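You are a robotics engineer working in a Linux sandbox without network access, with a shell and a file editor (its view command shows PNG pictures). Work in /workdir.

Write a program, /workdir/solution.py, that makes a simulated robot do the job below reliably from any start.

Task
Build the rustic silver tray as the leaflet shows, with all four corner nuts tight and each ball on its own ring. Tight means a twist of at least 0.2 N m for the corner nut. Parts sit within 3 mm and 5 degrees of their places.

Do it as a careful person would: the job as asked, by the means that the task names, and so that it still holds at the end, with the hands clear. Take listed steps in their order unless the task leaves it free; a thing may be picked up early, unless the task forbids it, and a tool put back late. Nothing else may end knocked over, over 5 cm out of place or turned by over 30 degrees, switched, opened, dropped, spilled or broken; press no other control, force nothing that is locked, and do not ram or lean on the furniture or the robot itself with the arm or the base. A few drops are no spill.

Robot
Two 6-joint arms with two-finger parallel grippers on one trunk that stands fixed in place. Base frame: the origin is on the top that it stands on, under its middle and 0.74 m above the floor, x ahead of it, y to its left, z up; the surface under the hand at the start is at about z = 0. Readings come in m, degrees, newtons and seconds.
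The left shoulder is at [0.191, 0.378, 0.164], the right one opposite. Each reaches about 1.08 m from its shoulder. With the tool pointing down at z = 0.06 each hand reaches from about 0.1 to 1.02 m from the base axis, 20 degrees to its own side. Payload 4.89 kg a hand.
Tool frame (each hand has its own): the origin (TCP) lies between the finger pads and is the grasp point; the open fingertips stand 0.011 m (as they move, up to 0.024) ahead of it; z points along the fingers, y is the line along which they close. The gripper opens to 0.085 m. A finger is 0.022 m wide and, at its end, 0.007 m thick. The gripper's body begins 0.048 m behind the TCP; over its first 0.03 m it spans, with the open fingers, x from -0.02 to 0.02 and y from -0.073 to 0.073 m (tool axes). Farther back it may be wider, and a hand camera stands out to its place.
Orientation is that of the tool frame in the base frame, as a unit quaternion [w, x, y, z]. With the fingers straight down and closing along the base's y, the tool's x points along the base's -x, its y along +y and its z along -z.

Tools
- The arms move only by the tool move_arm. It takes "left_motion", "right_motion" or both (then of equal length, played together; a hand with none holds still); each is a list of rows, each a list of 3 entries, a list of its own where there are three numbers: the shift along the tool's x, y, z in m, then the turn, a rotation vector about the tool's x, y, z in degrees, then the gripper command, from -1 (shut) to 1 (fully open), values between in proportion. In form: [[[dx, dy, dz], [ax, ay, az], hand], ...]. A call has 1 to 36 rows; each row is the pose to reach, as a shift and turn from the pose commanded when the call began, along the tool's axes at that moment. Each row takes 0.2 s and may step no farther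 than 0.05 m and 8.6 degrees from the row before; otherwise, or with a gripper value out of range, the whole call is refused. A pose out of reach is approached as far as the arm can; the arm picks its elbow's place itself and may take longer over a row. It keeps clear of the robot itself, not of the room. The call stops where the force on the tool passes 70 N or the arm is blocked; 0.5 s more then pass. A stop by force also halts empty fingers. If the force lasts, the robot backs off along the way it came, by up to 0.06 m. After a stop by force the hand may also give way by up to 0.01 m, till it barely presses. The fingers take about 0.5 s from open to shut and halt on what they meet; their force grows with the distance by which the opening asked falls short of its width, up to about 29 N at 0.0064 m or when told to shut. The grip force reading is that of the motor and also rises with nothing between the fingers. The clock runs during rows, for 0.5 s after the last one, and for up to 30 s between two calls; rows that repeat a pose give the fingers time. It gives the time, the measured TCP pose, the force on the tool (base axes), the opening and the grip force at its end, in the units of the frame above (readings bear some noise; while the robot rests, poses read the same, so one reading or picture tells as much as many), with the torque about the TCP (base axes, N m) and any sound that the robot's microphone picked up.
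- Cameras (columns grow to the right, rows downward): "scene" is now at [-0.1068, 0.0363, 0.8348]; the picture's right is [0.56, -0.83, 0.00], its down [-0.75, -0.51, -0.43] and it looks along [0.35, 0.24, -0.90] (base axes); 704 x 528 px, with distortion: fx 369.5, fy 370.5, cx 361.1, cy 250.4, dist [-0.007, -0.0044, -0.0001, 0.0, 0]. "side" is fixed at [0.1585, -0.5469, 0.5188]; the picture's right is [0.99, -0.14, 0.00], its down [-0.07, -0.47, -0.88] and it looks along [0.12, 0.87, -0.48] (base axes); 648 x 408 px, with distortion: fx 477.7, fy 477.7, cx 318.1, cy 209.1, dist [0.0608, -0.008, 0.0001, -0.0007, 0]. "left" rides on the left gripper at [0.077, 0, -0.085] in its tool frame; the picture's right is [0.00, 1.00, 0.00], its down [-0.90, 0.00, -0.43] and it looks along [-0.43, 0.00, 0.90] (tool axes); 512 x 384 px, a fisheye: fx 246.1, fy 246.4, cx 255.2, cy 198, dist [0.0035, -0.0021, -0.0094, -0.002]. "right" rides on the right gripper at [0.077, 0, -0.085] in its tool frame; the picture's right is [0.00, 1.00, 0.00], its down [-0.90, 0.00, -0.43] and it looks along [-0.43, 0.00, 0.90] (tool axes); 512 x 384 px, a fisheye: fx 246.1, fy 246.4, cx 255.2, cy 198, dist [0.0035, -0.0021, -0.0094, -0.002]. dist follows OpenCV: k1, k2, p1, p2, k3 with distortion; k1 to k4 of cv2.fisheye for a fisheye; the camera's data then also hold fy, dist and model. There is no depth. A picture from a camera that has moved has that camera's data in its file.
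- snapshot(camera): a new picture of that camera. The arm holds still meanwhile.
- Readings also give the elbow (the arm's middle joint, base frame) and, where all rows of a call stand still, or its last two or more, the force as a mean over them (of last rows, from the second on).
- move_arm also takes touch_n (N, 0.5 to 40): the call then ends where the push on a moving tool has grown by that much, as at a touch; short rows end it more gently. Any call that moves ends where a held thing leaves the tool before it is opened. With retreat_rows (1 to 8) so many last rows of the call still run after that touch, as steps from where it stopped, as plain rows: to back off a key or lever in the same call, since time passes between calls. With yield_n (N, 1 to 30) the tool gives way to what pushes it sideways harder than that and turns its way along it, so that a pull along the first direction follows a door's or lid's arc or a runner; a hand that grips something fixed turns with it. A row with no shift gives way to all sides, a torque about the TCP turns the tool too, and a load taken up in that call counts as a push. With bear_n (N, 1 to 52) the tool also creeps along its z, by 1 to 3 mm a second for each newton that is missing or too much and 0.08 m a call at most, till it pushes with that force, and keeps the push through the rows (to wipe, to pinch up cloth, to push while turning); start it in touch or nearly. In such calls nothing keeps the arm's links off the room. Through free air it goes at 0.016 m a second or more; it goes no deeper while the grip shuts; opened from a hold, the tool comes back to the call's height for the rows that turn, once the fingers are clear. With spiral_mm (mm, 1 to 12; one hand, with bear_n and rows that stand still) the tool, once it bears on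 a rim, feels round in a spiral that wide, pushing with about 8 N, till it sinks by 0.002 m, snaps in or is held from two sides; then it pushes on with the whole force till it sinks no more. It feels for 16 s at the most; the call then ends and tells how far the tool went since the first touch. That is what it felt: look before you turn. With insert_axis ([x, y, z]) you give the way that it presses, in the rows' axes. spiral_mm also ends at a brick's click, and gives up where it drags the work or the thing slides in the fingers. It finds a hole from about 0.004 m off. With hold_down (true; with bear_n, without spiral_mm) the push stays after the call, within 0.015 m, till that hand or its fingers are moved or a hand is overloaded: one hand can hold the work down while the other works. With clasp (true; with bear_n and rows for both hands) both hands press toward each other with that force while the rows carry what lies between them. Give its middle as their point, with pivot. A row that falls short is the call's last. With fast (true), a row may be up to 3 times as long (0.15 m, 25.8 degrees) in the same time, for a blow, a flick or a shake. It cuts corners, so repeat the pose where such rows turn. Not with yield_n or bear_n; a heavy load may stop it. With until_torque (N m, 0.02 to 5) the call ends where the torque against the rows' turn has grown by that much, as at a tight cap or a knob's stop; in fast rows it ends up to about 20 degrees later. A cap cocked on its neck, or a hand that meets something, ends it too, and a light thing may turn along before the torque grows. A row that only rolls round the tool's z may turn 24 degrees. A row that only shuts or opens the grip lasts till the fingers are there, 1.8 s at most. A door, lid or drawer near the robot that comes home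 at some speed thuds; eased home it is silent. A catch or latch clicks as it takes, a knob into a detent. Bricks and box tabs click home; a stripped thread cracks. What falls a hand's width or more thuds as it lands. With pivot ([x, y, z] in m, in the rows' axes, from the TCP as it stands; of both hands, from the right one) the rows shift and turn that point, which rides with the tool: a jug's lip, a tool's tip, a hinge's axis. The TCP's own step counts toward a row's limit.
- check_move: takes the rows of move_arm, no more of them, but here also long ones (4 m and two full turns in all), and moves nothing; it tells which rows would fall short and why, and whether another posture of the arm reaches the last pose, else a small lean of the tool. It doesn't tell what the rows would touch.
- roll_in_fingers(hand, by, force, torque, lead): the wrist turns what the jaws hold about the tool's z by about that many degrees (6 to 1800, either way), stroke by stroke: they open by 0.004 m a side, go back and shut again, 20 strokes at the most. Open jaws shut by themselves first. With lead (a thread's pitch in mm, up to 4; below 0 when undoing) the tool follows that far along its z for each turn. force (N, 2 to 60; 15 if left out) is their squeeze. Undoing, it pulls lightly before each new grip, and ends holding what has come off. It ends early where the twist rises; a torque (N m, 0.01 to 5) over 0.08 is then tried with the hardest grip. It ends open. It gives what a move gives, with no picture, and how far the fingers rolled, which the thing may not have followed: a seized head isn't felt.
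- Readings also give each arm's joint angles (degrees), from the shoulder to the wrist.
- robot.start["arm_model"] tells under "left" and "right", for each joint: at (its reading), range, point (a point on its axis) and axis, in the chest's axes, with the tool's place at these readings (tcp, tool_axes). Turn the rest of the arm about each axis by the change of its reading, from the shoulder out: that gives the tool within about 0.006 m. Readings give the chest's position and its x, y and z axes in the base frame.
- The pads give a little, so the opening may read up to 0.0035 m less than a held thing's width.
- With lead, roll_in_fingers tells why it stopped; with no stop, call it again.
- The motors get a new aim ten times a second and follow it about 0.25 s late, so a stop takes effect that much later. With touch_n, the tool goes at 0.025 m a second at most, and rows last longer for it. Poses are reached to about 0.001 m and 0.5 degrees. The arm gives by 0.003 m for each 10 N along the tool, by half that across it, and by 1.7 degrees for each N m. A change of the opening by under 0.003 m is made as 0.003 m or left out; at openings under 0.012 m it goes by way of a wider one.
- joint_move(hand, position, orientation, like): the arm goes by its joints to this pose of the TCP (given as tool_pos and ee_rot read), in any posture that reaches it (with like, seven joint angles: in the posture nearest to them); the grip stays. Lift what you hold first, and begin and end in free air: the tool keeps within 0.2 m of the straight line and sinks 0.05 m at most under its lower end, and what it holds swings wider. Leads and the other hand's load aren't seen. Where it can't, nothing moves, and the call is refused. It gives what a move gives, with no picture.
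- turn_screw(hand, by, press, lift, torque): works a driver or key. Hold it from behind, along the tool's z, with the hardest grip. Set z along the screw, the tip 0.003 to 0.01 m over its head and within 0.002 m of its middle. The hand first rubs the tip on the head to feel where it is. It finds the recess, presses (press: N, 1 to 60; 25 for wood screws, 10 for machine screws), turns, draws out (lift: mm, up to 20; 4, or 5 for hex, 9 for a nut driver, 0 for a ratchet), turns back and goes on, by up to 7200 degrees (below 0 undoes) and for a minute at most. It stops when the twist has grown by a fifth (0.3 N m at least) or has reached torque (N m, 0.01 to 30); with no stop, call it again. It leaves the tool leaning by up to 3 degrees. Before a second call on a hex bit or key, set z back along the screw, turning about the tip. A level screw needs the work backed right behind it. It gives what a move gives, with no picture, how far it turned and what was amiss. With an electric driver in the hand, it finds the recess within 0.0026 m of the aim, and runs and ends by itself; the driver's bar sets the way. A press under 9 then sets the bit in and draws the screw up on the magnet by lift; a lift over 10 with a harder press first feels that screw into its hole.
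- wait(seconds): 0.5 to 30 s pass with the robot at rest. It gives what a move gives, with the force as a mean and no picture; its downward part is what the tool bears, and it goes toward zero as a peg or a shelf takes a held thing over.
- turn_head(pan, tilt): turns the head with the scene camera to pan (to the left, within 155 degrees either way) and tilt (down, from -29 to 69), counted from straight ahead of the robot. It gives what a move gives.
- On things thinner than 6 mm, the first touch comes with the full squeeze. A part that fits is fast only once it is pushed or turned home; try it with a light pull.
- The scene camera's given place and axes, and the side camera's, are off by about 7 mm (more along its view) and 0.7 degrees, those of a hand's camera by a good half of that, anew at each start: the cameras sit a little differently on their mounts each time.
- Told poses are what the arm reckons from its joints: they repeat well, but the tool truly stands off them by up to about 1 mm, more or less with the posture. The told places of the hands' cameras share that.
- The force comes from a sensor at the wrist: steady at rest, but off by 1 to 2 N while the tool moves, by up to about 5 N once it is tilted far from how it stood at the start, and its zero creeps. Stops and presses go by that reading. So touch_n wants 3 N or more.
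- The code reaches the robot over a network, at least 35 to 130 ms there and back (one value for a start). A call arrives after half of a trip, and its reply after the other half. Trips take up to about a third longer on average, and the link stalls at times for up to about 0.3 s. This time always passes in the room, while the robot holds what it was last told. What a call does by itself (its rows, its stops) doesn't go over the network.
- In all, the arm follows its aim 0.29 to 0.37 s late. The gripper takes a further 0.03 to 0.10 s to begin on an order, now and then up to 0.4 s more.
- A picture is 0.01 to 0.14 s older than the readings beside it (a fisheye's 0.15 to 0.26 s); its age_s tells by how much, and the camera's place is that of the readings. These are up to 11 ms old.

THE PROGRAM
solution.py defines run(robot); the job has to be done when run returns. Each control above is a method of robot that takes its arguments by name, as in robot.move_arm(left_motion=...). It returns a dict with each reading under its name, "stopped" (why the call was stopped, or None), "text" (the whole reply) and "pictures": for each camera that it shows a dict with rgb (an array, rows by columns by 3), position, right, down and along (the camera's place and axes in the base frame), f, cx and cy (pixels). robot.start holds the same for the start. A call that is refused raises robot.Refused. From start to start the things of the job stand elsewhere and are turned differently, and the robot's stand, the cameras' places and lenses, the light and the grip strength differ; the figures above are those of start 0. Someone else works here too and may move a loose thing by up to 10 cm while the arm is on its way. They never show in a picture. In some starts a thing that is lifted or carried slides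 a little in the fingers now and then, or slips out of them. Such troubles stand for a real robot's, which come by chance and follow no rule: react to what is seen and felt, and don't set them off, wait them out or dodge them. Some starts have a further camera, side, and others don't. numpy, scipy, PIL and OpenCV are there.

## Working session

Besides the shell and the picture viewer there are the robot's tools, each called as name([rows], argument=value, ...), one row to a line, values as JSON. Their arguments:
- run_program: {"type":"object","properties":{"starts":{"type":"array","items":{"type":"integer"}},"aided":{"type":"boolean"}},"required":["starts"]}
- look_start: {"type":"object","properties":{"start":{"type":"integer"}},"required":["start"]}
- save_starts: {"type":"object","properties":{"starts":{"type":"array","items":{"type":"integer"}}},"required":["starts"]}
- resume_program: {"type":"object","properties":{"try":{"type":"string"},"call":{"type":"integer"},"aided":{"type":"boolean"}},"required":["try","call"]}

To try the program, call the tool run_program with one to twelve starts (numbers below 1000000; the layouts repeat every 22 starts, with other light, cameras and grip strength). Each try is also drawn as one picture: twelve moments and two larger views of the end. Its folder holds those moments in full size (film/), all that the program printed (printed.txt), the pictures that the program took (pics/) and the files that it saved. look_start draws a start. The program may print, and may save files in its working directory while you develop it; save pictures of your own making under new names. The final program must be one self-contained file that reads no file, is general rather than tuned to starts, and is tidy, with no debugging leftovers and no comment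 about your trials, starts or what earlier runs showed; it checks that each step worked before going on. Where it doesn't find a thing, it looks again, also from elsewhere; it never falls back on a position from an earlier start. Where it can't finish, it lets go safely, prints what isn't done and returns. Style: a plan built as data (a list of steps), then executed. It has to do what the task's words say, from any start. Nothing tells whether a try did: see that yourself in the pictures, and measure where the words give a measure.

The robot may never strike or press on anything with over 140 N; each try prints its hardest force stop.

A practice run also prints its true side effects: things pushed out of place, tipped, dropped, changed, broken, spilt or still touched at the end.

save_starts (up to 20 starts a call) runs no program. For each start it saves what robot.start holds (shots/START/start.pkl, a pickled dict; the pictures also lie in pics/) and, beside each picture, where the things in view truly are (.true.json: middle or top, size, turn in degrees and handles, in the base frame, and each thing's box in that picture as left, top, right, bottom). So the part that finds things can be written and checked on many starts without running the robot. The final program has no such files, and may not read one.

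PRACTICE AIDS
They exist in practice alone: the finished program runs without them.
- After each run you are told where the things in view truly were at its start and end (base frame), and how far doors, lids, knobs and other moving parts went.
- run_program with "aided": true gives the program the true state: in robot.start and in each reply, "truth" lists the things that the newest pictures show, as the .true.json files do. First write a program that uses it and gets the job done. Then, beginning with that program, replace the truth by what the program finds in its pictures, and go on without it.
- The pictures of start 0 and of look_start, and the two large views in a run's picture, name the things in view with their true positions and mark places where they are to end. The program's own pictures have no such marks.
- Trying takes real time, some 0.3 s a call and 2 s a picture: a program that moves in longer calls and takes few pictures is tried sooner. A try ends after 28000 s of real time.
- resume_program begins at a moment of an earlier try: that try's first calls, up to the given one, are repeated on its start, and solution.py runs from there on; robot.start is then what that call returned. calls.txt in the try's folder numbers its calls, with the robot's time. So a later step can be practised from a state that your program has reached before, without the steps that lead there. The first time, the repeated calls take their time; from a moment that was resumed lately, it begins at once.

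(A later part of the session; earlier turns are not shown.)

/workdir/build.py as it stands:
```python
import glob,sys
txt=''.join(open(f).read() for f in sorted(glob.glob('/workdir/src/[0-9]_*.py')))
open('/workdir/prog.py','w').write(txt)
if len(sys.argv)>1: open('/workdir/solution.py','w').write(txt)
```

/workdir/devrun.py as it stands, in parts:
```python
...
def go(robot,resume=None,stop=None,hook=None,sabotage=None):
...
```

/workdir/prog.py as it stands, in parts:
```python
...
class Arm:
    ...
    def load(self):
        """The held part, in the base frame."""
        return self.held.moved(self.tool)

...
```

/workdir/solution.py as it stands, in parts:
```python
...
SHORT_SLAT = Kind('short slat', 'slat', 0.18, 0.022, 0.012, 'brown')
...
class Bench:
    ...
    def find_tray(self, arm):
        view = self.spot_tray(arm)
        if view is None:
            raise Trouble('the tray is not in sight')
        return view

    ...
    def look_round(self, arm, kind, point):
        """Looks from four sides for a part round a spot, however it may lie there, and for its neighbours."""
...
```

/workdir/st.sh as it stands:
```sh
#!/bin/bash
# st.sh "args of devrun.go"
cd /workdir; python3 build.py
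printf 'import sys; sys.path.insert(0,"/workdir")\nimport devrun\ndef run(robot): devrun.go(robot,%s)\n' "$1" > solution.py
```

View /workdir/runs/055_start91/film.png

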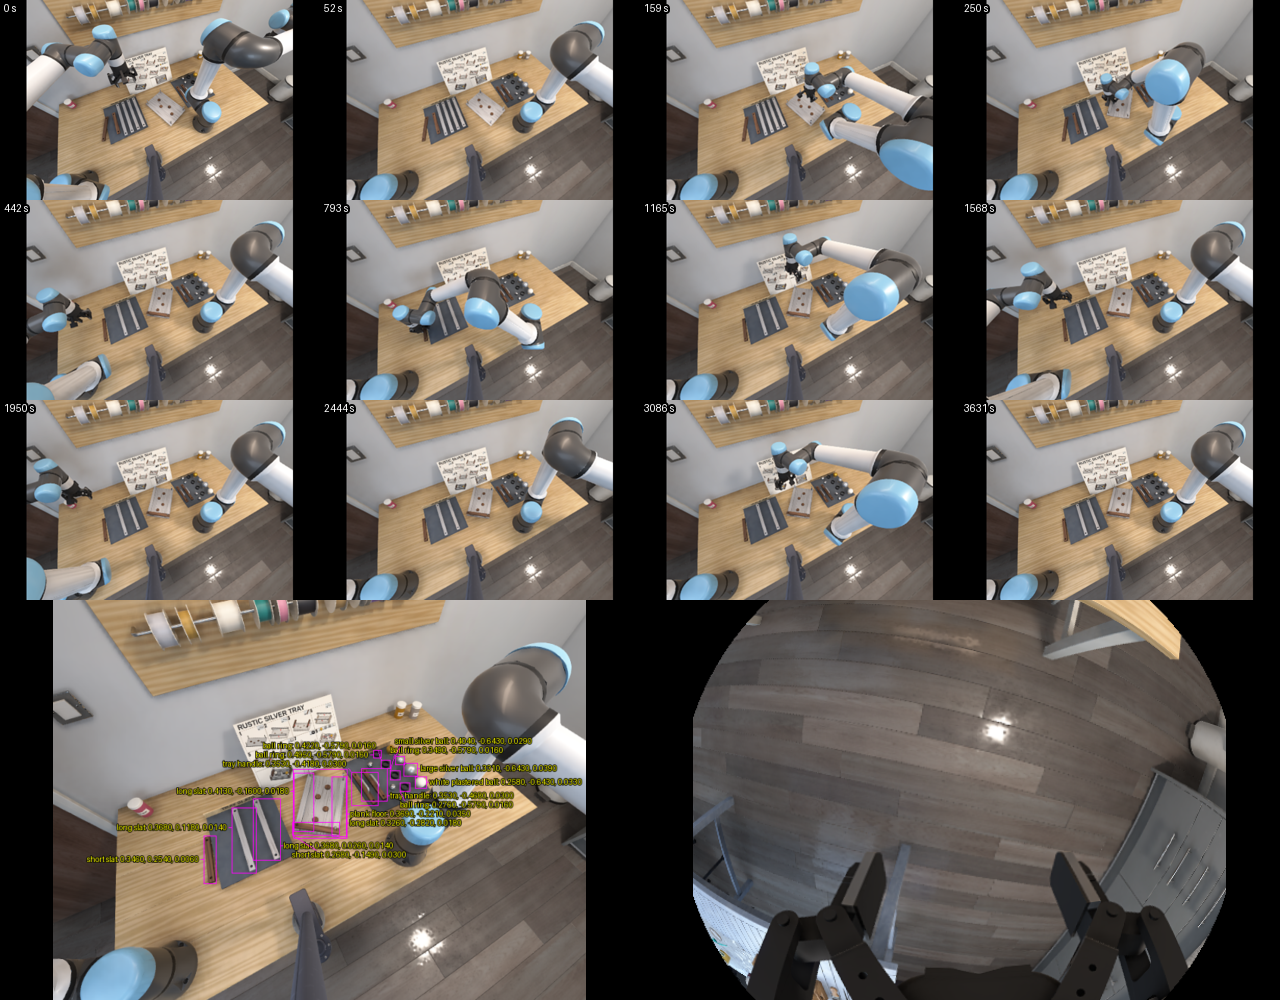

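```bash
cd /workdir; ls runs/055_start91; sed -n 140,420p src/6_skills.py
```

```text
calls.txt
film
film.png
pics
printed.txt
solution.py
        """The route for the next part of a kind, and whether it leads straight to the place.

        A part that has fallen on the tray or on other parts goes first, then one that the rising walls would hem in.
        """
        if self.fallen or not self.known(kind):
            self.search(kind, (self.fallen or [self.tray, *self.vacated][-1]).pose)
            self.fallen = None
        if not self.known(kind):
            raise Trouble(f'no loose {kind.name} is in sight')
        things = sorted(self.known(kind), key=score_of, reverse=True)[:self.wanted(kind)]
        things = [thing for thing in things if self.on_tray(thing) or thing.pose[2, 3] > 0.016] or things
        for hemmed in (True, False):
            group = [thing for thing in things if self.hemmed_in(thing) == hemmed]
            routes = [self.route_to_tray(thing, place) for thing in group if thing.kind is kind]
            if any(routes):
                return min(filter(None, routes), key=lambda route: route.cost - 2 * route.thing.score), True
            route = next(filter(None, (self.route_to_bench(thing, place) for thing in group)), None)
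            if route:
                return route, False
        self.make_room(things)
        raise Trouble(f'no arm can take the {kind.name} as it lies')

    def make_room(self, things):
        """Slides the tray away if it crowds a part, or else draws one of these things away from its neighbours."""
        path = self.floor_path() if self.tray.marks[0].kind is PEG else []
        if len(path) > 1 and not all(map(self.on_tray, things)):
            self.slide_floor(path)
        else:
            self.drag(things)

    def drag(self, things):
        """Presses the fingertips on one of these things and draws it to where it has more room.

        They are all forgotten, so that they are looked for afresh.
        """
        options = []
        for thing in (thing for thing in things if thing.kind.shape != 'ball'):
            kind, obstacles = thing.kind, self.obstacles(thing, signs=True)
            moves = [shift(*turn(z=angle)[:2, 0] * way) for angle in range(0, 360, 30) for way in (0.008, 0.016, 0.024)]
            rooms = [min(obstacles.distance(apply(move @ thing.pose, spine(kind))), kind.width / 2 + 0.02)
                     - 0.1 * np.linalg.norm(move[:2, 3]) for move in moves]
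            move, end = moves[np.argmax(rooms)], kind.length / 2 - 0.028
            offsets = [0.0] * (kind is not HANDLE) + [end, -end] * (kind.length > 0.1)
            for arm, x, yaw, lean in itertools.product(self.arms, offsets, range(0, 360, 30), (0, 20, -20)):
                tips = thing.pose @ shift(x, 0, kind.height + 0.011 * abs(np.sin(np.radians(lean))))
                tool = tips @ turn(z=yaw) @ turn(y=180 + lean) @ shift(z=-finger_reach(0.0))
                cost = sum(strain(arm, pose, 0.0, obstacles) for pose in (tool, move @ tool)) + 0.1 * abs(lean)
                options.append((cost + 20 * abs(x) - 500 * max(rooms), arm, tool, move, thing))
        cost, arm, tool, move, thing = min(options, key=lambda option: option[0], default=[np.inf] * 5)
        self.loose = [other for other in self.loose if other not in things]
        self.refuted += things
        if cost < np.inf:
            self.use(arm).opening = 0.0
            arm.travel(shift(z=0.015) @ tool)
            if arm.lower(off_the_bench(shift(z=-0.016) @ tool, 0.0, MAT_TOP), 3):
                arm.bear_down([arm.tool] * 2 + line(arm.tool, move @ arm.tool, 0.004))
            self.look_round(arm, part_of(thing.kind), thing.pose[:2, 3])

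    def examine(self, route):
        """Looks at a route's thing from aside and from above. Returns whether it lies as the route expects."""
        arm, expected, tool = self.use(route.arm), route.thing, route.taking()
        arm.opening = min(opening_to_take(expected.kind) + 0.02, FULL_GAP)
        height = max(HOVER_HEIGHT, tool[2, 3] + 0.1)
        above = arm.raised(tool, height)
        asides = [arm.raised(above @ shift(x, y), height) for x in (-0.05, 0.0) for y in (0.06, -0.06)]
        aside = max(asides, key=lambda pose: min(arm.leeway(pose), 0.005))
        arm.travel(aside)
        views = [arm.look()]
        arm.go(above)
        views.append(arm.look())
        thing = self.verified(expected, views, 0.12)
        if thing is None:
            self.refute(arm, expected)
            return False
        self.loose[self.loose.index(expected)] = thing
        route.thing = thing
        change = untwist(inverse(expected.pose) @ thing.pose)
        return (thing.kind is expected.kind and np.linalg.norm(change[:3]) < 0.006
                and np.linalg.norm(change[3:]) < (5 if thing.kind.length > 0.1 else 15))

    def grasp(self, route):
        """Takes a route's thing and lifts it."""
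        arm, thing, tool = route.arm, route.thing, route.taking()
        arm.opening = opening_to_take(thing.kind)
        arm.settle(shift(z=thing.kind.height + 0.008) @ tool, 0.0007)
        touched = arm.lower(tool)
        if arm.tool[2, 3] < tool[2, 3] + 0.005:
            if touched:
                arm.go(shift(z=0.001) @ arm.tool)
            arm.set_opening(0.0)
        gripped, short = abs(arm.gap - thing.kind.width) < 0.004, tool[2, 3] - arm.tool[2, 3]
        if gripped and self.on_tray(thing) and thing.kind.shape != 'ball':
            gripped = not arm.is_anchored()
        if not gripped:
            arm.mishaps.append(tool)
            self.free_hand(arm)
            self.refute(arm, thing)
            raise Trouble(f'the fingers missed the {thing.kind.name}')
        self.loose.remove(thing)
        if not self.on_tray(thing) and thing.pose[2, 3] < 0.013 and tilt_of(thing.pose) < 3:
            self.vacated.append(thing)
        arm.held = Thing(thing.kind, inverse(route.grip) @ shift(z=short))
        arm.go(arm.raised(arm.tool, max(0.085, arm.tool[2, 3] + 0.04) + 0.05 * self.on_tray(thing)))
        self.inspect(arm)

    def inspect(self, arm):
        """Checks that the part is still held, and measures how it lies in the fingers. Returns the view past it."""
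        kind = arm.held.kind
        if arm.gap < kind.width - 0.004:
            raise Trouble(f'the {kind.name} slipped out of the fingers')
        view, expected = arm.look(), arm.load()
        thing = expected if kind.upright else measure_held(expected, view)
        arm.held = thing.moved(inverse(view.tool))
        unmatched = kind.shape == 'slat' and not expected.score and 0 < thing.score < 0.33
        if unmatched or apart(thing.pose, expected.pose) > 0.015:
            raise Trouble(f'the {kind.name} lies far off its place in the fingers')
        return view.without([thing])

    def carry(self, arm, goal):
        """Takes the held part to a pose of the tool, no higher than the things on the way require."""
        obstacles, load = self.obstacles(), apply(arm.held.pose, spine(arm.held.kind))
        points = np.vstack([load, hand_points(arm.held.kind.width)])

        def clear(tool):
            return (obstacles.distance(apply(tool, points)) > 0.02 and obstacles.distance(apply(tool, load)) > 0.035
                    and (arm.held.kind.length < 0.1 or arm.room(tool, apply(tool, load)) > 0))

        heights = (height for height in (0.13, 0.16, 0.2) if all(map(clear, arm.swing(goal, height)[::3])))
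        arm.travel(goal, next(heights, 0.3))

    def line_up(self, arm, place):
        """Brings the held part over its place, just above the height of the posts, as the camera sees both."""
        kind = arm.held.kind

        def goal(height=LINE_UP_HEIGHT):
            return shift(z=height - place[2, 3]) @ self.tray.pose @ place @ inverse(arm.held.pose)

        overhead = 0.125 if any(thing.kind is HANDLE for thing in self.mounted) else 0.1
        self.carry(arm, arm.raised(goal(), goal(overhead)[2, 3]))
        views = [self.inspect(arm)]
        if not self.track(views):
            views = [self.find_tray(arm)]
        if apart(arm.tool, goal()) > 0.005 or arm.tool[2, 3] > goal(overhead)[2, 3] + 0.02:
            self.carry(arm, arm.raised(goal(), goal(overhead)[2, 3]))
        for _ in range(4):
            if arm.leeway(goal()) < -0.005:
                raise Trouble(f'the place of the {kind.name} is out of reach')
            arm.settle(goal(), TOLERANCE[kind.shape], apply(arm.held.pose, anchors(kind)))
            self.track(views + [self.inspect(arm)])
            if misfit(arm.load(), self.tray.pose @ place) < 1.2 * TOLERANCE[kind.shape]:
                break

    def let_go(self, arm):
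        """Opens the fingers and rises. Returns the part as it was left."""
        thing = arm.load()
        arm.set_opening(opening_to_leave(thing.kind))
        arm.held = None
        if thing.kind.upright:
            arm.go(arm.tool @ shift(z=-0.04))
        arm.go(arm.raised(arm.tool, HOVER_HEIGHT + 0.02))
        return thing

    def set_down(self, arm, goal):
        """Leaves the held part on the bench, in this pose."""
        kind = arm.held.kind
        tool = off_the_bench(goal @ inverse(arm.held.pose), opening_to_leave(kind), 0.0)
        self.carry(arm, shift(z=0.03) @ tool)
        arm.lower(shift(z=-0.006) @ tool)
        thing = self.let_go(arm)
        if kind.upright:
            self.look_round(arm, kind.upright, goal[:2, 3])
        else:
            self.loose.append(replace(thing, score=0.9))

    def put_aside(self, arm):
        """Sets the held part down at the handiest free spot."""
        kind, grip, obstacles = arm.held.kind, inverse(arm.held.pose), self.obstacles(signs=True)
        goals = [goal for spot in self.free_spots(part_of(kind), arm.tool)[:30] for goal in landings(kind, spot)]
        if not goals:
            raise Trouble(f'there is no room to set the {kind.name} down')
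        self.set_down(arm, min(goals, key=lambda goal: strain(arm, goal @ grip, opening_to_leave(kind), obstacles)
                               + awkwardness(kind, goal, goal @ grip) + apart(goal, arm.tool)
                               + 0.002 * abs(wrap(yaw_of(goal @ grip) - yaw_of(arm.tool)))))

    def bring(self, kind, place):
        """Lines a part of the kind up over the place. Returns the arm that holds it, and the place as turned for it."""
        for _ in range(8):
            route, direct = self.choose(kind, place)
            turned = inverse(self.tray.pose) @ route.goal
            if self.examine(route):
                self.grasp(route)
                if direct:
                    self.route = replace(route, goal=turned)
                    self.line_up(route.arm, turned)
                    return route.arm, turned
                self.set_down(route.arm, route.goal)
        raise Trouble(f'the {kind.name} is never where it was last seen')

    def above(self, arm, place):
        """How far the held part is above its place."""
        return arm.load().pose[2, 3] - place[2, 3]

    def press_home(self, arm, place, within):
        """Lowers the held part, feeling for the way if it is held up. Returns whether it came this near its place."""
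        for _ in range(3):
            arm.lower(shift(z=-self.above(arm, place) - 0.003) @ arm.tool)
            if self.above(arm, place) < within:
                return True
            arm.feel_round()
        return self.above(arm, place) < within

    def sighted(self, arm, kind, place, least=0.5):
        """Looks at a place from two sides. If a part sits there, notes it as built in. Returns whether it does."""
        views = self.look_twice(arm, (self.tray.pose @ place)[:2, 3], height=0.2)
        if not self.track([view.without([Thing(kind, self.tray.pose @ place)]) for view in views]):
            self.spot_tray(arm)
        expected = self.tray.pose @ place
        spread = [0.003, 0.003, 0.003, 0, 0, 0] if is_round(kind) else [0.002, 0.002, 0.003, 0, 2, 1]
        thing = refit(Thing(kind, expected), views, spread)
        heights = apply(thing.pose, anchors(kind))[:, 2] - expected[2, 3]
        seen = thing.score > (0.28 if kind is HANDLE else least) and any(view.has_colours(thing) for view in views)
        if not seen or misfit(thing, expected) > (0.0035 if kind is RING else 0.006) or abs(heights).max() > 0.004:
            return False
        self.mount(Thing(kind, shift(*thing.pose[:2, 3], expected[2, 3]) if is_round(kind) else expected))
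        return True

    def confirm(self, arm, kind, place):
        """Checks by sight that the part just let go sits at its place, and notes it as built in."""
        view = arm.look()
        if is_round(kind) and self.track([view.without([Thing(kind, self.tray.pose @ place)])]):
            thing = fit(Thing(kind, self.tray.pose @ place), [view], [0.003, 0.003, 0, 0, 0, 0])
            if sure(thing) and view.has_colours(thing) and misfit(thing, self.tray.pose @ place) < 0.003:
                return self.mount(thing)
        if not self.sighted(arm, kind, place, 0.35):
            raise Trouble(f'the {kind.name} does not sit at its place')

    def arrived(self, kind, place):
        """Whether a part sits at its place although the last attempt to bring it there ended in trouble."""
        return self.route is not None and self.sighted(self.route.arm, kind, place)

    def slip_on(self, arm, place):
        """Works the held slat over its posts' tips and shoulders. Returns whether it got down to its place."""
        arm.lower(shift(z=POST_SHOULDER + 0.003 - arm.load().pose[2, 3]) @ arm.tool)
        for _ in range(3):
            arm.feel_round()
            if arm.gap < LONG_SLAT.width - 0.004:
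                raise Trouble(f'the {arm.held.kind.name} slipped out of the fingers')
            if arm.load().pose[2, 3] < POST_SHOULDER - 0.002:
                arm.lower(shift(z=-self.above(arm, place) - 0.003) @ arm.tool, 6)
            if self.above(arm, place) < 0.006:
                break
        return self.above(arm, place) < 0.009

    def nest(self, arm, place):
        """Lowers the held ring round its peg, or the held ball on its ring. Returns whether it rests at its place."""
        kind = arm.held.kind
        ready = shift(z=0.012 - self.above(arm, place)) @ arm.tool
        arm.go(ready)
        arm.settle(ready, TOLERANCE[kind.shape], apply(arm.held.pose, anchors(kind)))
        if kind is RING:
            overhang = arm.load().pose[2, 3] - apply(arm.tool, hand_points(kind.width))[:, 2].min()
            return self.press_home(arm, place, 0.002 + max(overhang, 0.0))
        return arm.lower(shift(z=-0.022) @ ready) and self.above(arm, place) < 0.007

    def fit_in(self, kind, place):
        """Slips a slat or a handle over two posts, or sets a ring or a ball at its peg."""
        if self.arrived(kind, place):
            return
        arm, place = self.bring(kind, place)
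        lower = self.slip_on if kind.shape == 'slat' else self.nest
        if not lower(arm, place):
            arm.go(arm.raised(arm.tool, 0.125))
            self.line_up(arm, place)
            if not lower(arm, place):
                raise Trouble(f'the {kind.name} does not go down to its place')
        self.let_go(arm)
        self.confirm(arm, kind, place)

    def check(self, kind, place):
        """Looks at a ball once more, and puts it back if it has left its ring."""
        arm = max(self.arms, key=lambda arm: arm.tool[0, 3])
```

```bash
cd /workdir && head -3 runs/055_start91/calls.txt | cut -c1-300; grep -n "touch" runs/055_start91/calls.txt | sed -n '1,60p' | cut -c1-200; grep -n "^def grips" -A150 src/4_*.py | cut -d- -f2- | head -210
```

```text
1 6.3 s move_arm
2 8.5 s move_arm
3 8.5 s snapshot
47:def grips(kind, ends_too=False):
    """Ways to hold a part: (cost, the tool's pose in the part's frame). Just to move it, its ends will do too."""
    offsets = {0.28: [0.045, 0.03, 0.06, 0.0], 0.18: [0.0, -0.015, 0.015]}.get(kind.length, [0.0])
    ends = [share * kind.length for share in (0.23, -0.23, 0.36, -0.36) if ends_too and kind.length > 0.1]
    if kind.shape == 'ball' or kind.upright is NUT:
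        middle, lowest = kind.height / 2, kind.height / 2 - (0.008 if kind.upright else 0.012)
    elif kind.upright:
        middle, lowest = kind.height - 0.007, kind.height - 0.013
    else:
        middle, lowest = 0.007, 0.003 if kind is NUT else 0.001
    facings = (0, 180) if is_lopsided(kind) else (0,)
    for offset, facing, lean in itertools.product(offsets + ends, facings, (0, 12, -12, 24, -24, 34)):
        depth = (middle - lowest - 0.011 * abs(np.sin(np.radians(lean)))) / np.cos(np.radians(lean))
        pinch = shift(offset, 0, middle) @ turn(z=facing) @ turn(x=180) @ turn(y=lean)
        grip = pinch @ shift(z=depth - finger_reach(kind.width))
        yield 0.08 * abs(lean) + 15 * abs(offset - offsets[0]) + 1.5 * (offset in ends), grip


def spins(kind):
    """The turns about its upright axis under which a part looks the same."""
    step = 15 if is_round(kind) else 360 if is_lopsided(kind) else 180
    return [turn(z=angle) for angle in range(0, 360, step)]


def landings(kind, spot):
    """The poses in which a part can be let go at a spot; a toppled one falls upright the last bit by itself.

    A cap nut that has rolled far over is turned back in stages, by way of the other poses in which it rests.
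    """
    angles = [angle for angle in {NUT: [28, 90, 121, 180], HANDLE: [28]}.get(kind.upright, [45]) if angle <= kind.tip]
    return [spot @ spin @ tipped(part_of(kind), angle) @ inverse(stance(kind))
            for angle in angles or [0] for spin in spins(part_of(kind))]


def awkwardness(kind, goal, tool):
    """The cost of leaving a part on the bench in the goal's pose, with the tool in its pose."""
    tip = np.degrees(np.arccos(np.clip((goal @ stance(kind))[2, 2], -1, 1)))
    drop = off_the_bench(tool, opening_to_leave(kind), 0.0)[2, 3] - tool[2, 3]
    return 0.1 * tilt_of(tool) + 0.2 * max(0.0, tip - 45) + (np.inf if drop > 0.012 else 0.0)


def off_the_bench(tool, gap, top):
    """The tool's pose, lifted if need be so that the fingers clear a top of this height."""
    return shift(z=max(0.0, top + 0.001 - apply(tool, hand_points(gap))[:, 2].min())) @ tool


def strain(arm, tool, gap, obstacles):
    """The cost of coming straight down to a pose with the fingers this wide; infinite if it can't be done."""
    leeway = min(arm.leeway(tool), arm.leeway(shift(z=max(0.03, 0.115 - tool[2, 3])) @ tool))
    room = obstacles.distance(apply(tool, hand_points(gap))) if leeway > 0 else -1.0
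    if room < -0.002:
        return np.inf
    mishaps = sum(apart(tool, other) < 0.09 and abs(wrap(yaw_of(tool) - yaw_of(other))) < 45 for other in arm.mishaps)
    return 400 * max(0.0, 0.007 - room) + 10 * max(0.0, 0.03 - room) + 100 * max(0.0, 0.012 - leeway) + 1.5 * mishaps


def opening_to_take(kind):
    return kind.width + 0.01


def opening_to_leave(kind):
    return kind.width + 0.008


def holding_frame(thing):
    """The frame in which a lying part is gripped. The jaws follow half of a slat's roll and undo the rest."""
    roll = np.degrees(np.arcsin(thing.pose[2, 1]))
    middle = shift(z=thing.kind.height / 2)
    return thing.pose @ middle @ turn(x=-roll / 2) @ inverse(middle)


@dataclass
class Route:
    """How one arm takes a thing, under which spin and by which grip, and the pose in which it leaves it."""
    cost: float
    arm: Arm
    thing: Thing
    spin: np.ndarray
    grip: np.ndarray
    goal: np.ndarray

    def taking(self):
        """The tool's pose at the pick."""
        return off_the_bench(holding_frame(self.thing) @ self.spin @ self.grip, opening_to_take(self.thing.kind), 0.0)


def best_route(arms, thing, goals, at_pick, at_goal, drawback, ends_too=False):
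    """The cheapest way for one arm to bring a thing to one of the goals, or None."""
    kind, frame, routes = thing.kind, holding_frame(thing), []
    for arm, (cost, grip) in itertools.product(arms, grips(kind, ends_too)):
        if routes and cost > min(route.cost for route in routes):
            continue
        picks = [strain(arm, tool, opening_to_take(kind) + 0.004, at_pick) + 0.002 * abs(yaw_of(tool))
                 for tool in (frame @ spin @ grip for spin in spins(kind))]
        if min(picks) < np.inf:
            places = [strain(arm, goal @ grip, opening_to_leave(kind), at_goal) + drawback(arm, goal, goal @ grip)
                      for goal in goals]
            cost += min(picks) + min(places) + 2 * apart(goals[0], shift(*arm.base))
            routes.append(Route(cost, arm, thing, spins(kind)[np.argmin(picks)], grip, goals[np.argmin(places)]))
    return min((route for route in routes if route.cost < np.inf), key=lambda route: route.cost, default=None)
```

```bash
cd /workdir && sed -n 90,170p devrun.py; sed -n 420,560p src/6_skills.py; grep -n "def lower" -A14 src/3_*.py | cut -d- -f2-; grep -n "def is_anchored" -A14 src/3_*.py | cut -d- -f2-; cat vv.py
```

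```text
    def follow(a,path):
        if a.held is None: st['held']=False;return old(a,path)
        if not st['held'] or sys._getframe(2).f_code.co_name=='grasp':
            st['held']=True;st['n']=rng.choice(3,p=odds.get('when',[.35,.55,.1])) if rng.random()<odds.get(a.held.kind.shape,0) else -1
        st['n']-=1
        if st['n']!=-1 or sys._getframe(2).f_code.co_name=='screw': return old(a,path)
        k=rng.integers(len(path));path=(path+[path[-1]]*2)[:k+3]
        a.play(path,[0.0]*(k+1)+[a.held.kind.width+.012]*2);a.set_opening(0.0);log('  SABOTAGE',a.held.kind.name,ps(a.load().pose))
        raise Trouble('slipped (sabotage)')
    Arm.follow=follow
def go(robot,resume=None,stop=None,hook=None,sabotage=None):
    if sabotage: saboteur(robot,sabotage)
    rb=RB[0]=Proxy(robot);plan=make_plan();first=0
    said=[]
    def say(*a):
        log('##',*a)
        if ': ' in a[0]:
            'sabotage' in a[0] or print(rb.n,a[0][:70]);said.append(a[0])
            if said.count(a[0])>=(2 if "no loose" in a[0] else 4) and 'slipped' not in a[0]: raise SystemError('repeated trouble')
    P.print=say
    if resume:
        first=resume[1];b=pickle.load(open(glob.glob(f'/workdir/runs/{resume[0]}*/state{first}.pkl')[0],'rb'));rb.n=b.arms[0].robot.n
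        for a in b.arms: a.robot=rb
        b.arms[0].readings.update({k:v for k,v in robot.start.items() if k in b.arms[0].readings})
    else: b=Builder(rb)
    t0=time.time()
    try:
        if hook: hook(b)
        for i,st in list(enumerate(plan))[first:stop]:
            log('== step',i,st.title,'clock',b.arms[0].readings['clock'],'real %.0f'%(time.time()-t0))
            if not carry_out(b,st): print('FAILED at',i,st.title);break
            b.arms[0].readings.pop('pictures',None)
            pickle.dump(b,open(f'state{i+1}.pkl','wb'))
    except SystemError as e: print(e)
    except Exception: print(traceback.format_exc()[-1500:])
    finally:
        print('real %.0f'%(time.time()-t0));open('log.txt','w').write('\n'.join(LOG));pickle.dump(FITS,open('fits.pkl','wb'))
Builder.fallen=None
wrapm(Arm,'is_anchored',lambda s,r:log('  anchored',r,'free %.1f'%s.free_weight,ft(s)))
Arm.free_weight=0.0
Bench.surveys=0
        arm = max(self.arms, key=lambda arm: arm.tool[0, 3])
        self.set_mounted([thing for thing in self.mounted if thing.kind is not kind])
        if not self.sighted(arm, kind, place):
            self.fit_in(kind, place)

    def regain_nut(self):
        """Feels for a nut on the post of the last attempt. Returns whether the fingers now hold one there."""
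        arm, tool = self.use(self.route.arm), self.tray.pose @ self.route.goal @ NUT_GRIP
        arm.opening = opening_to_take(NUT)
        arm.travel(arm.raised(tool, HOVER_HEIGHT))
        self.track([arm.look()])
        tool = self.tray.pose @ self.route.goal @ NUT_GRIP
        arm.settle(shift(z=0.035) @ tool, 0.0007)
        if not arm.lower(tool):
            arm.set_opening(0.0)
            if abs(arm.gap - NUT.width) < 0.002:
                arm.held = Thing(NUT, inverse(NUT_GRIP))
                return True
            arm.set_opening(opening_to_take(NUT))
        arm.go(arm.raised(arm.tool, HOVER_HEIGHT))
        return False

    def fasten(self, kind, place):
        """Sets a cap nut on a post and screws it tight."""
        if self.route is None or not self.regain_nut():
            arm, turned = self.bring(kind, place)
            if not self.press_home(arm, turned, 0.0092) and not arm.is_anchored():
                raise Trouble('the cap nut does not go onto the post')
        arm, place = self.route.arm, self.route.goal
        try:
            self.screw(arm, place)
        finally:
            self.let_go(arm)
        self.mount(Thing(kind, self.tray.pose @ place))

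    def screw(self, arm, place):
        """Turns the held nut down its post, stroke by stroke, till the torque measured at rest shows it tight."""
        seated = self.tray.pose @ place @ NUT_GRIP
        first, last = stroke_range(arm, seated, self.obstacles())
        seated[:2, 3] = arm.load().pose[:2, 3]
        start = seated @ turn(z=first)
        arm.go(shift(z=arm.tool[2, 3] - start[2, 3]) @ start)

        def regrip():
            back = helix(arm.tool, wrap(yaw_of(arm.tool) - yaw_of(start) + 90) - 90, 23)
            arm.play([arm.tool, *back, start, start, start], [STROKE_GAP] * (len(back) + 3) + [0.0])
            if arm.gap < NUT.width - 0.004:
                raise Trouble('the cap nut came off the post')

        turned = 0
        while not arm.play(helix(arm.tool, last - first, 23), until_torque=SNUG_TORQUE):
            turned += last - first
            if turned > 9 * 360:
                raise Trouble('the cap nut does not take the thread')
            regrip()
        self.tighten(arm, regrip, last - first)

    def tighten(self, arm, regrip, stroke):
        """Turns on in small steps. A weak grip slips before the aimed torque, and adds a brisk stroke instead."""
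        torques = []
        for _ in range(4):
            arm.set_opening(STROKE_GAP)
            zero = arm.torque
            regrip()
            for pose in helix(arm.tool, min(50, stroke), 5):
                arm.play([pose])
                torques.append(arm.torque - zero)
                if torques[-1] > AIMED_TORQUE:
                    return
            regrip()
            arm.play(helix(arm.tool, stroke, 23), until_torque=1.5 * AIMED_TORQUE)
            if max(torques) > TIGHT_TORQUE:
                return
        raise Trouble('the cap nut does not get tight')

    def free_hand(self, arm):
        """Lifts a hand clear and sets down whatever it holds. Returns the part that it has lost, if any."""
        lost = None
        if arm.held and arm.gap < arm.held.kind.width - 0.004:
            lost, arm.held = arm.load(), None
        elif arm.held is None and arm.tool[2, 3] < 0.13:
            arm.set_opening(min(FULL_GAP, max(arm.opening, arm.gap + 0.008)))
        arm.go(arm.raised(arm.tool, max(HOVER_HEIGHT, arm.tool[2, 3])))
        if arm.held:
            self.put_aside(arm)
        return lost

    def recover(self):
        """Frees both hands, and looks for what fell."""
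        for arm in self.arms:
            arm.mishaps += [arm.aim] * (arm.aim is not None)
            lost = self.free_hand(arm)
            if lost:
                self.fallen = lost
                self.look_round(arm, part_of(lost.kind), lost.pose[:2, 3])

    def withdraw(self):
        """Takes both hands, empty, away from the bench. What a hand can't carry off, it sets down where it is."""
        for arm in self.arms:
            try:
                self.free_hand(arm)
            finally:
                if arm.held:
                    arm.lower(arm.raised(arm.tool, 0.02))
                    self.let_go(arm)
        for arm in self.arms:
            arm.park()


def cost_of(route):
    return route.cost if route else np.inf


def stroke_range(arm, tool, obstacles):
    """How far the open fingers can roll backward and forward from this pose on a post."""
    def free(angle):
        rolled = tool @ turn(z=angle)
        return arm.leeway(rolled) > 0.001 and obstacles.distance(apply(rolled, hand_points(STROKE_GAP))) > 0.002

    return [max(itertools.takewhile(free, range(0, 91 * sense, 10 * sense)), key=abs, default=0) for sense in (-1, 1)]


def helix(tool, angle, pace):
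    """The poses by which a hand rolls so far, following a nut along its thread."""
    angles = np.linspace(0, angle, int(abs(angle) / pace) + 2)[1:]
    return [tool @ shift(z=THREAD_PITCH * angle / 360) @ turn(z=angle) for angle in angles]
169:    def lower(self, goal, touch=4.0):
        """Moves slowly to the pose, but stops at a touch. Returns whether it touched."""
        return bool(self.play(line(self.tool, goal, 0.004) + [goal], touch_n=touch))

    def bear_down(self, path):
        """Presses lightly downward while the hand moves through these poses."""
        self.play(path, bear_n=4, insert_axis=(-self.tool[2, :3]).tolist())

    def feel_round(self):
        """Bears down while the hand goes round in shrinking circles."""
        radii = np.linspace(0.0025, 0, 24)
        self.bear_down([shift(*turn(z=60 * k)[:2, 0] * radius) @ self.tool for k, radius in enumerate(radii)])

    def is_anchored(self):
        """Pulls lightly. Returns whether the thing in the fingers is fast to the tray, and if so goes down again."""
182:    def is_anchored(self):
        """Pulls lightly. Returns whether the thing in the fingers is fast to the tray, and if so goes down again."""
        low = self.tool
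        self.go(shift(z=0.008) @ low)
        anchored = self.weight > self.free_weight + 2.0
        if anchored:
            self.lower(low)
        return anchored

    def set_opening(self, opening):
        self.play([self.tool] * 3, [opening] * 3)

    def park(self):
        """Turns the arm to the back, so that its shoulder leaves the bench to the other arm."""
        point = self.base + 0.48 * turn(z=150 * self.side)[:2, 0]
"""vv.py cols width RUN:call[:crop] ... draws logged fits (crop = x0,y0,x1,y1); suffix r on call = raw"""
import sys,pickle
from off import *
import devrun
def picfile(run,call):
    sn=[int(l.split()[0]) for l in open(run+'/calls.txt') if 'snapshot' in l];fs=pics(run[5:])
    return dict(zip(sn[::-1],fs[::-1]))[call]
def load(run,call):
    F=pickle.load(open(run+'/fits.pkl','rb')) if __import__('os').path.exists(run+'/fits.pkl') else []
    fs=[f for f in F if f[0]==call]
    p=loadpic(picfile(run,call))
    if not fs: return mkview(picfile(run,call)),[]
    v=View(p,fs[-1][2],0.022,fs[-1][1]);v.clear=np.unpackbits(fs[-1][3])[:v.clear.size].reshape(v.clear.shape)
    K=devrun.KINDS;th={}
    for f in sorted(fs,key=lambda f:-f[6]): th.setdefault((f[4],f[8]),Thing(K[f[4]],f[5],f[6],tuple(Thing(K[n],q) for n,q in f[7])))
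    return v,list(th.values())
def rundir(s):
    a,b=s.split('.');return f'runs/{int(a):03d}_start{b}'
if __name__=='__main__':
    ims=[];lab=[]
    for a in sys.argv[3:]:
        a=a.split(':');raw=a[1].endswith('r');v,th=load(rundir(a[0]),int(a[1].rstrip('r')))
        crop=eval(a[2]) if len(a)>2 else None;k=4 if crop else 2
        im=draw(v,[] if raw else th,k,mask=not raw)
        if crop: im=im[crop[1]*k:crop[3]*k,crop[0]*k:crop[2]*k]
        ims.append(im);lab.append(a[0]+':'+a[1])
    montage(ims,'v/m1.png',int(sys.argv[1]),int(sys.argv[2]),lab)
```

```bash
cd /workdir && python3 - <<'E'
import glob,json,numpy as np
for f in sorted(glob.glob('runs/055_start91/pics/*.json'),key=lambda f:int(f.split('/')[-1].split('_')[0])):
    j=json.load(open(f));p=np.array(j['position'])
    n=int(f.split('/')[-1].split('_')[0])
    if 150<n<480 and np.hypot(p[0]-.346,p[1]-.254)<.13 and p[2]<.27: print(f.split('/')[-1][:-5],np.round(p,3),end='; ')
E
```

```text
154_right [0.43  0.165 0.169]; 172_right [0.323 0.316 0.234]; 174_right [0.268 0.26  0.233]; 197_left [0.323 0.316 0.234]; 199_left [0.269 0.259 0.234]; 243_left [0.32  0.304 0.219]; 245_left [0.264 0.252 0.218]; 256_left [0.336 0.309 0.247]; 258_left [0.289 0.247 0.246]; 281_right [0.343 0.319 0.249]; 283_right [0.297 0.258 0.249]; 285_right [0.335 0.312 0.244]; 287_right [0.287 0.251 0.244]; 289_right [0.324 0.303 0.238]; 291_right [0.274 0.243 0.238]; 293_right [0.354 0.186 0.237]; 295_right [0.404 0.246 0.235]; 449_right [0.343 0.319 0.246]; 452_right [0.296 0.258 0.249]; 454_right [0.338 0.311 0.245]; 456_right [0.289 0.25  0.245]; 458_right [0.316 0.304 0.232]; 460_right [0.267 0.241 0.232]; 
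```

```bash
cd /workdir && cp solution.py final_b.py && ./st.sh "stop=6" && cat solution.py
```

```text
import sys; sys.path.insert(0,"/workdir")
import devrun
def run(robot): devrun.go(robot,stop=6)
```

run_program(starts=[91], aided=false)

```text
start 91: the program ran to its end; ended at 336 s after 149 calls; force stops 0; side effects: none; picture: runs/056_start91/film.png
truly, at the start (base frame, m): plank floor middle [0.308, -0.23, 0.035], turned -159.0 degrees; long slat middle [0.368, -0.02, 0.014], turned 0.0 degrees; long slat middle [0.368, 0.026, 0.014], turned 0.0 degrees; long slat middle [0.368, 0.072, 0.014], turned 0.0 degrees; long slat middle [0.368, 0.118, 0.014], turned 0.0 degrees; short slat middle [0.353, 0.164, 0.014], turned 0.0 degrees; short slat middle [0.348, 0.247, 0.012], turned 161.0 degrees; tray handle middle [0.353, -0.418, 0.03], turned 0.0 degrees; tray handle middle [0.353, -0.468, 0.03], turned 0.0 degrees; ball ring middle [0.276, -0.579, 0.016], turned -90.0 degrees; white plastered ball middle [0.258, -0.643, 0.033], turned -90.0 degrees; ball ring middle [0.349, -0.579, 0.016], turned -90.0 degrees; large silver ball middle [0.331, -0.643, 0.039], turned -90.0 degrees; ball ring middle [0.422, -0.579, 0.016], turned -90.0 degrees; small silver ball middle [0.404, -0.643, 0.029], turned -90.0 degrees; ball ring middle [0.495, -0.579, 0.016], turned -90.0 degrees
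truly, at the end (base frame, m): plank floor middle [0.368, -0.211, 0.035], turned 144.0 degrees; long slat middle [0.324, -0.272, 0.018], turned -36.0 degrees; long slat middle [0.368, 0.026, 0.014], turned 0.0 degrees; long slat middle [0.413, -0.15, 0.018], turned -36.0 degrees; long slat middle [0.368, 0.118, 0.014], turned 0.0 degrees; short slat middle [0.469, -0.284, 0.03], turned 54.0 degrees; short slat middle [0.267, -0.137, 0.03], turned -126.0 degrees; tray handle middle [0.353, -0.418, 0.03], turned 0.0 degrees; tray handle middle [0.353, -0.468, 0.03], turned 0.0 degrees; ball ring middle [0.276, -0.579, 0.016], turned -90.0 degrees; white plastered ball middle [0.258, -0.643, 0.033], turned -90.0 degrees; ball ring middle [0.349, -0.579, 0.016], turned -90.0 degrees; large silver ball middle [0.331, -0.643, 0.039], turned -90.0 degrees; ball ring middle [0.422, -0.579, 0.016], turned -90.0 degrees; small silver ball middle [0.404, -0.643, 0.029], turned -90.0 degrees; ball ring middle [0.495, -0.579, 0.016], turned -90.0 degrees
real 194
```

```bash
cd /workdir && python3 build.py 1 && sed -n 118,175p runs/055_start91/calls.txt | tr '\n' ';' | sed 's/move_arm/m/g; s/snapshot/SNAP/g'; python3 - <<'E'
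import glob,cv2,numpy as np
fs=[f for f in sorted(glob.glob('runs/055_start91/pics/*.png'),key=lambda f:int(f.split('/')[-1].split('_')[0])) if 100<int(f.split('/')[-1].split('_')[0])<200]
print([f.split('/')[-1] for f in fs])
ims=[]
for f in fs[:30]:
    im=cv2.resize(cv2.imread(f),(256,192),interpolation=cv2.INTER_AREA);cv2.putText(im,f.split('/')[-1][:5],(2,14),0,.5,(0,0,255),1);ims.append(im)
while len(ims)%6: ims.append(np.zeros_like(ims[0]))
cv2.imwrite('v/m2.png',np.vstack([np.hstack(ims[i:i+6]) for i in range(0,len(ims),6)]))
E
```

```text
118 318.9 s SNAP;119 320.7 s m;120 320.8 s SNAP;121 323.2 s m;122 325.1 s m;123 327.0 s m;124 328.9 s m;125 330.4 s m;126 332.1 s m;127 332.2 s SNAP;128 337.3 s m;129 337.4 s SNAP;130 339.4 s m;131 339.5 s SNAP;132 341.4 s m;133 346.9 s m;134 349.0 s m;135 350.4 s m;136 352.6 s m;137 352.6 s SNAP;138 354.6 s m;139 354.7 s SNAP;140 356.8 s m;141 356.9 s SNAP;142 361.4 s m;143 361.5 s SNAP;144 363.2 s m;145 363.3 s SNAP;146 365.8 s m;147 367.6 s m;148 369.6 s m;149 371.2 s m;150 372.7 s m;151 374.6 s m;152 377.8 s m;153 377.8 s SNAP;154 379.8 s m;155 379.9 s SNAP;156 383.6 s m;157 383.7 s SNAP;158 385.6 s m;159 385.7 s SNAP;160 417.2 s m;161 418.7 s m;162 426.8 s m;163 434.6 s m;164 442.3 s m;165 442.4 s SNAP;166 444.1 s m;167 444.2 s SNAP;168 446.7 s m;169 448.4 s m;170 449.9 s m;171 451.8 s m;172 453.7 s m;173 453.8 s SNAP;174 456.0 s m;175 456.1 s SNAP;['101_right.png', '106_right.png', '109_right.png', '111_right.png', '118_right.png', '120_right.png', '122_right.png', '124_right.png', '127_right.png', '136_right.png', '138_right.png', '140_right.png', '142_right.png', '145_right.png', '147_right.png', '154_right.png', '157_right.png', '159_right.png', '165_right.png', '167_right.png', '170_right.png', '172_right.png', '174_right.png',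 '183_right.png', '185_right.png', '187_right.png', '189_right.png', '197_left.png', '199_left.png']
```

View /workdir/v/m2.png

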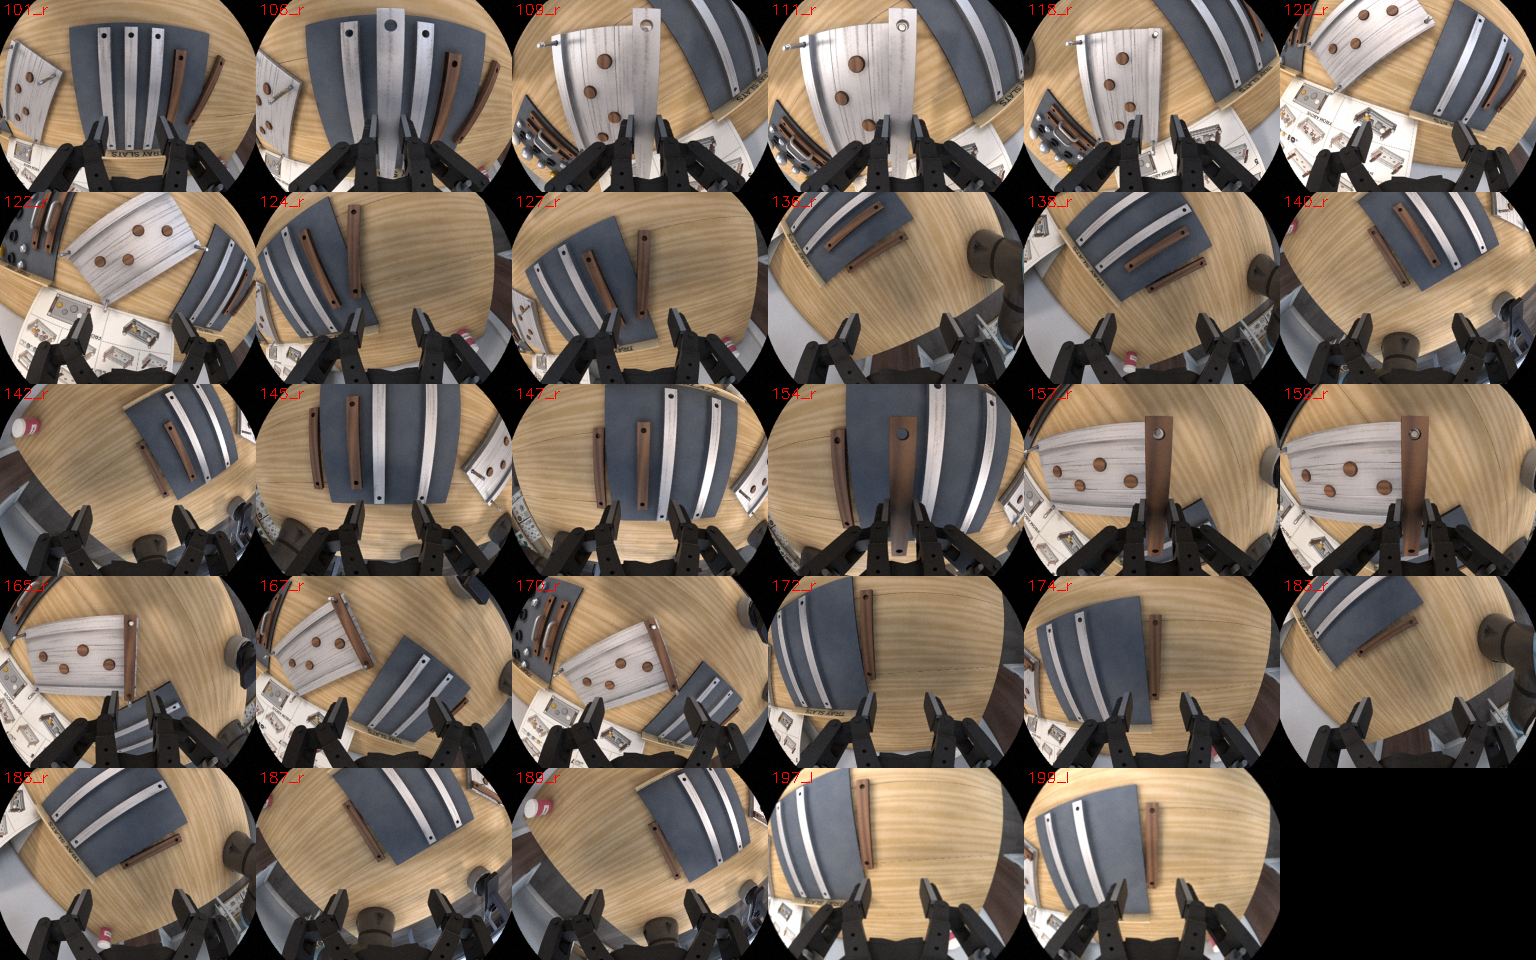

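```bash
cd /workdir && cat > exp5.py <<'E'
import devrun
from devrun import *
def hook(b):
    arm=b.arms[1];arm.aim=None;b.loose=[t for t in b.loose if t.kind is not SHORT_SLAT];b.refuted=[]
    b.find_tray(arm);b.look_round(arm,SHORT_SLAT,np.array([.346,.254]))
def run(robot): devrun.go(robot,resume=('056_start91',5),stop=6,hook=hook)
E
python3 build.py; printf 'import sys; sys.path.insert(0,"/workdir")\nfrom exp5 import run\n' > solution.py
```

```text
(no output)
```

resume_program(try="055_start91", call=141, aided=false)

```text
start 91: the program ran to its end; ended at 2805 s after 535 calls; force stops 0; side effects: none; picture: runs/057_start91/film.png
truly, at the start (base frame, m): plank floor middle [0.308, -0.23, 0.035], turned -159.0 degrees; long slat middle [0.368, -0.02, 0.014], turned 0.0 degrees; long slat middle [0.368, 0.026, 0.014], turned 0.0 degrees; long slat middle [0.368, 0.072, 0.014], turned 0.0 degrees; long slat middle [0.368, 0.118, 0.014], turned 0.0 degrees; short slat middle [0.353, 0.164, 0.014], turned 0.0 degrees; short slat middle [0.348, 0.247, 0.012], turned 161.0 degrees; tray handle middle [0.353, -0.418, 0.03], turned 0.0 degrees; tray handle middle [0.353, -0.468, 0.03], turned 0.0 degrees; ball ring middle [0.276, -0.579, 0.016], turned -90.0 degrees; white plastered ball middle [0.258, -0.643, 0.033], turned -90.0 degrees; ball ring middle [0.349, -0.579, 0.016], turned -90.0 degrees; large silver ball middle [0.331, -0.643, 0.039], turned -90.0 degrees; ball ring middle [0.422, -0.579, 0.016], turned -90.0 degrees; small silver ball middle [0.404, -0.643, 0.029], turned -90.0 degrees; ball ring middle [0.495, -0.579, 0.016], turned -90.0 degrees
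truly, at the end (base frame, m): plank floor middle [0.369, -0.221, 0.035], turned 145.0 degrees; long slat middle [0.326, -0.282, 0.018], turned -36.0 degrees; long slat middle [0.368, 0.026, 0.014], turned 0.0 degrees; long slat middle [0.413, -0.16, 0.018], turned -35.0 degrees; long slat middle [0.368, 0.118, 0.014], turned 0.0 degrees; short slat middle [0.268, -0.149, 0.03], turned -125.0 degrees; short slat middle [0.346, 0.254, 0.006], turned 176.0 degrees; tray handle middle [0.353, -0.418, 0.03], turned 0.0 degrees; tray handle middle [0.353, -0.468, 0.03], turned 0.0 degrees; ball ring middle [0.276, -0.579, 0.016], turned -90.0 degrees; white plastered ball middle [0.258, -0.643, 0.033], turned -90.0 degrees; ball ring middle [0.349, -0.579, 0.016], turned -90.0 degrees; large silver ball middle [0.331, -0.643, 0.039], turned -90.0 degrees; ball ring middle [0.422, -0.579, 0.016], turned -90.0 degrees; small silver ball middle [0.404, -0.643, 0.029], turned -90.0 degrees; ball ring middle [0.495, -0.579, 0.016], turned -90.0 degrees
150 layer 2: short slat 2: the fingers missed the short slat
170 layer 2: short slat 2: the fingers missed the short slat
607 layer 2: short slat 2: no loose short slat is in sight
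638 layer 2: short slat 2: the fingers missed the short slat
659 layer 2: short slat 2: the fingers missed the short slat
repeated trouble
real 2525
```

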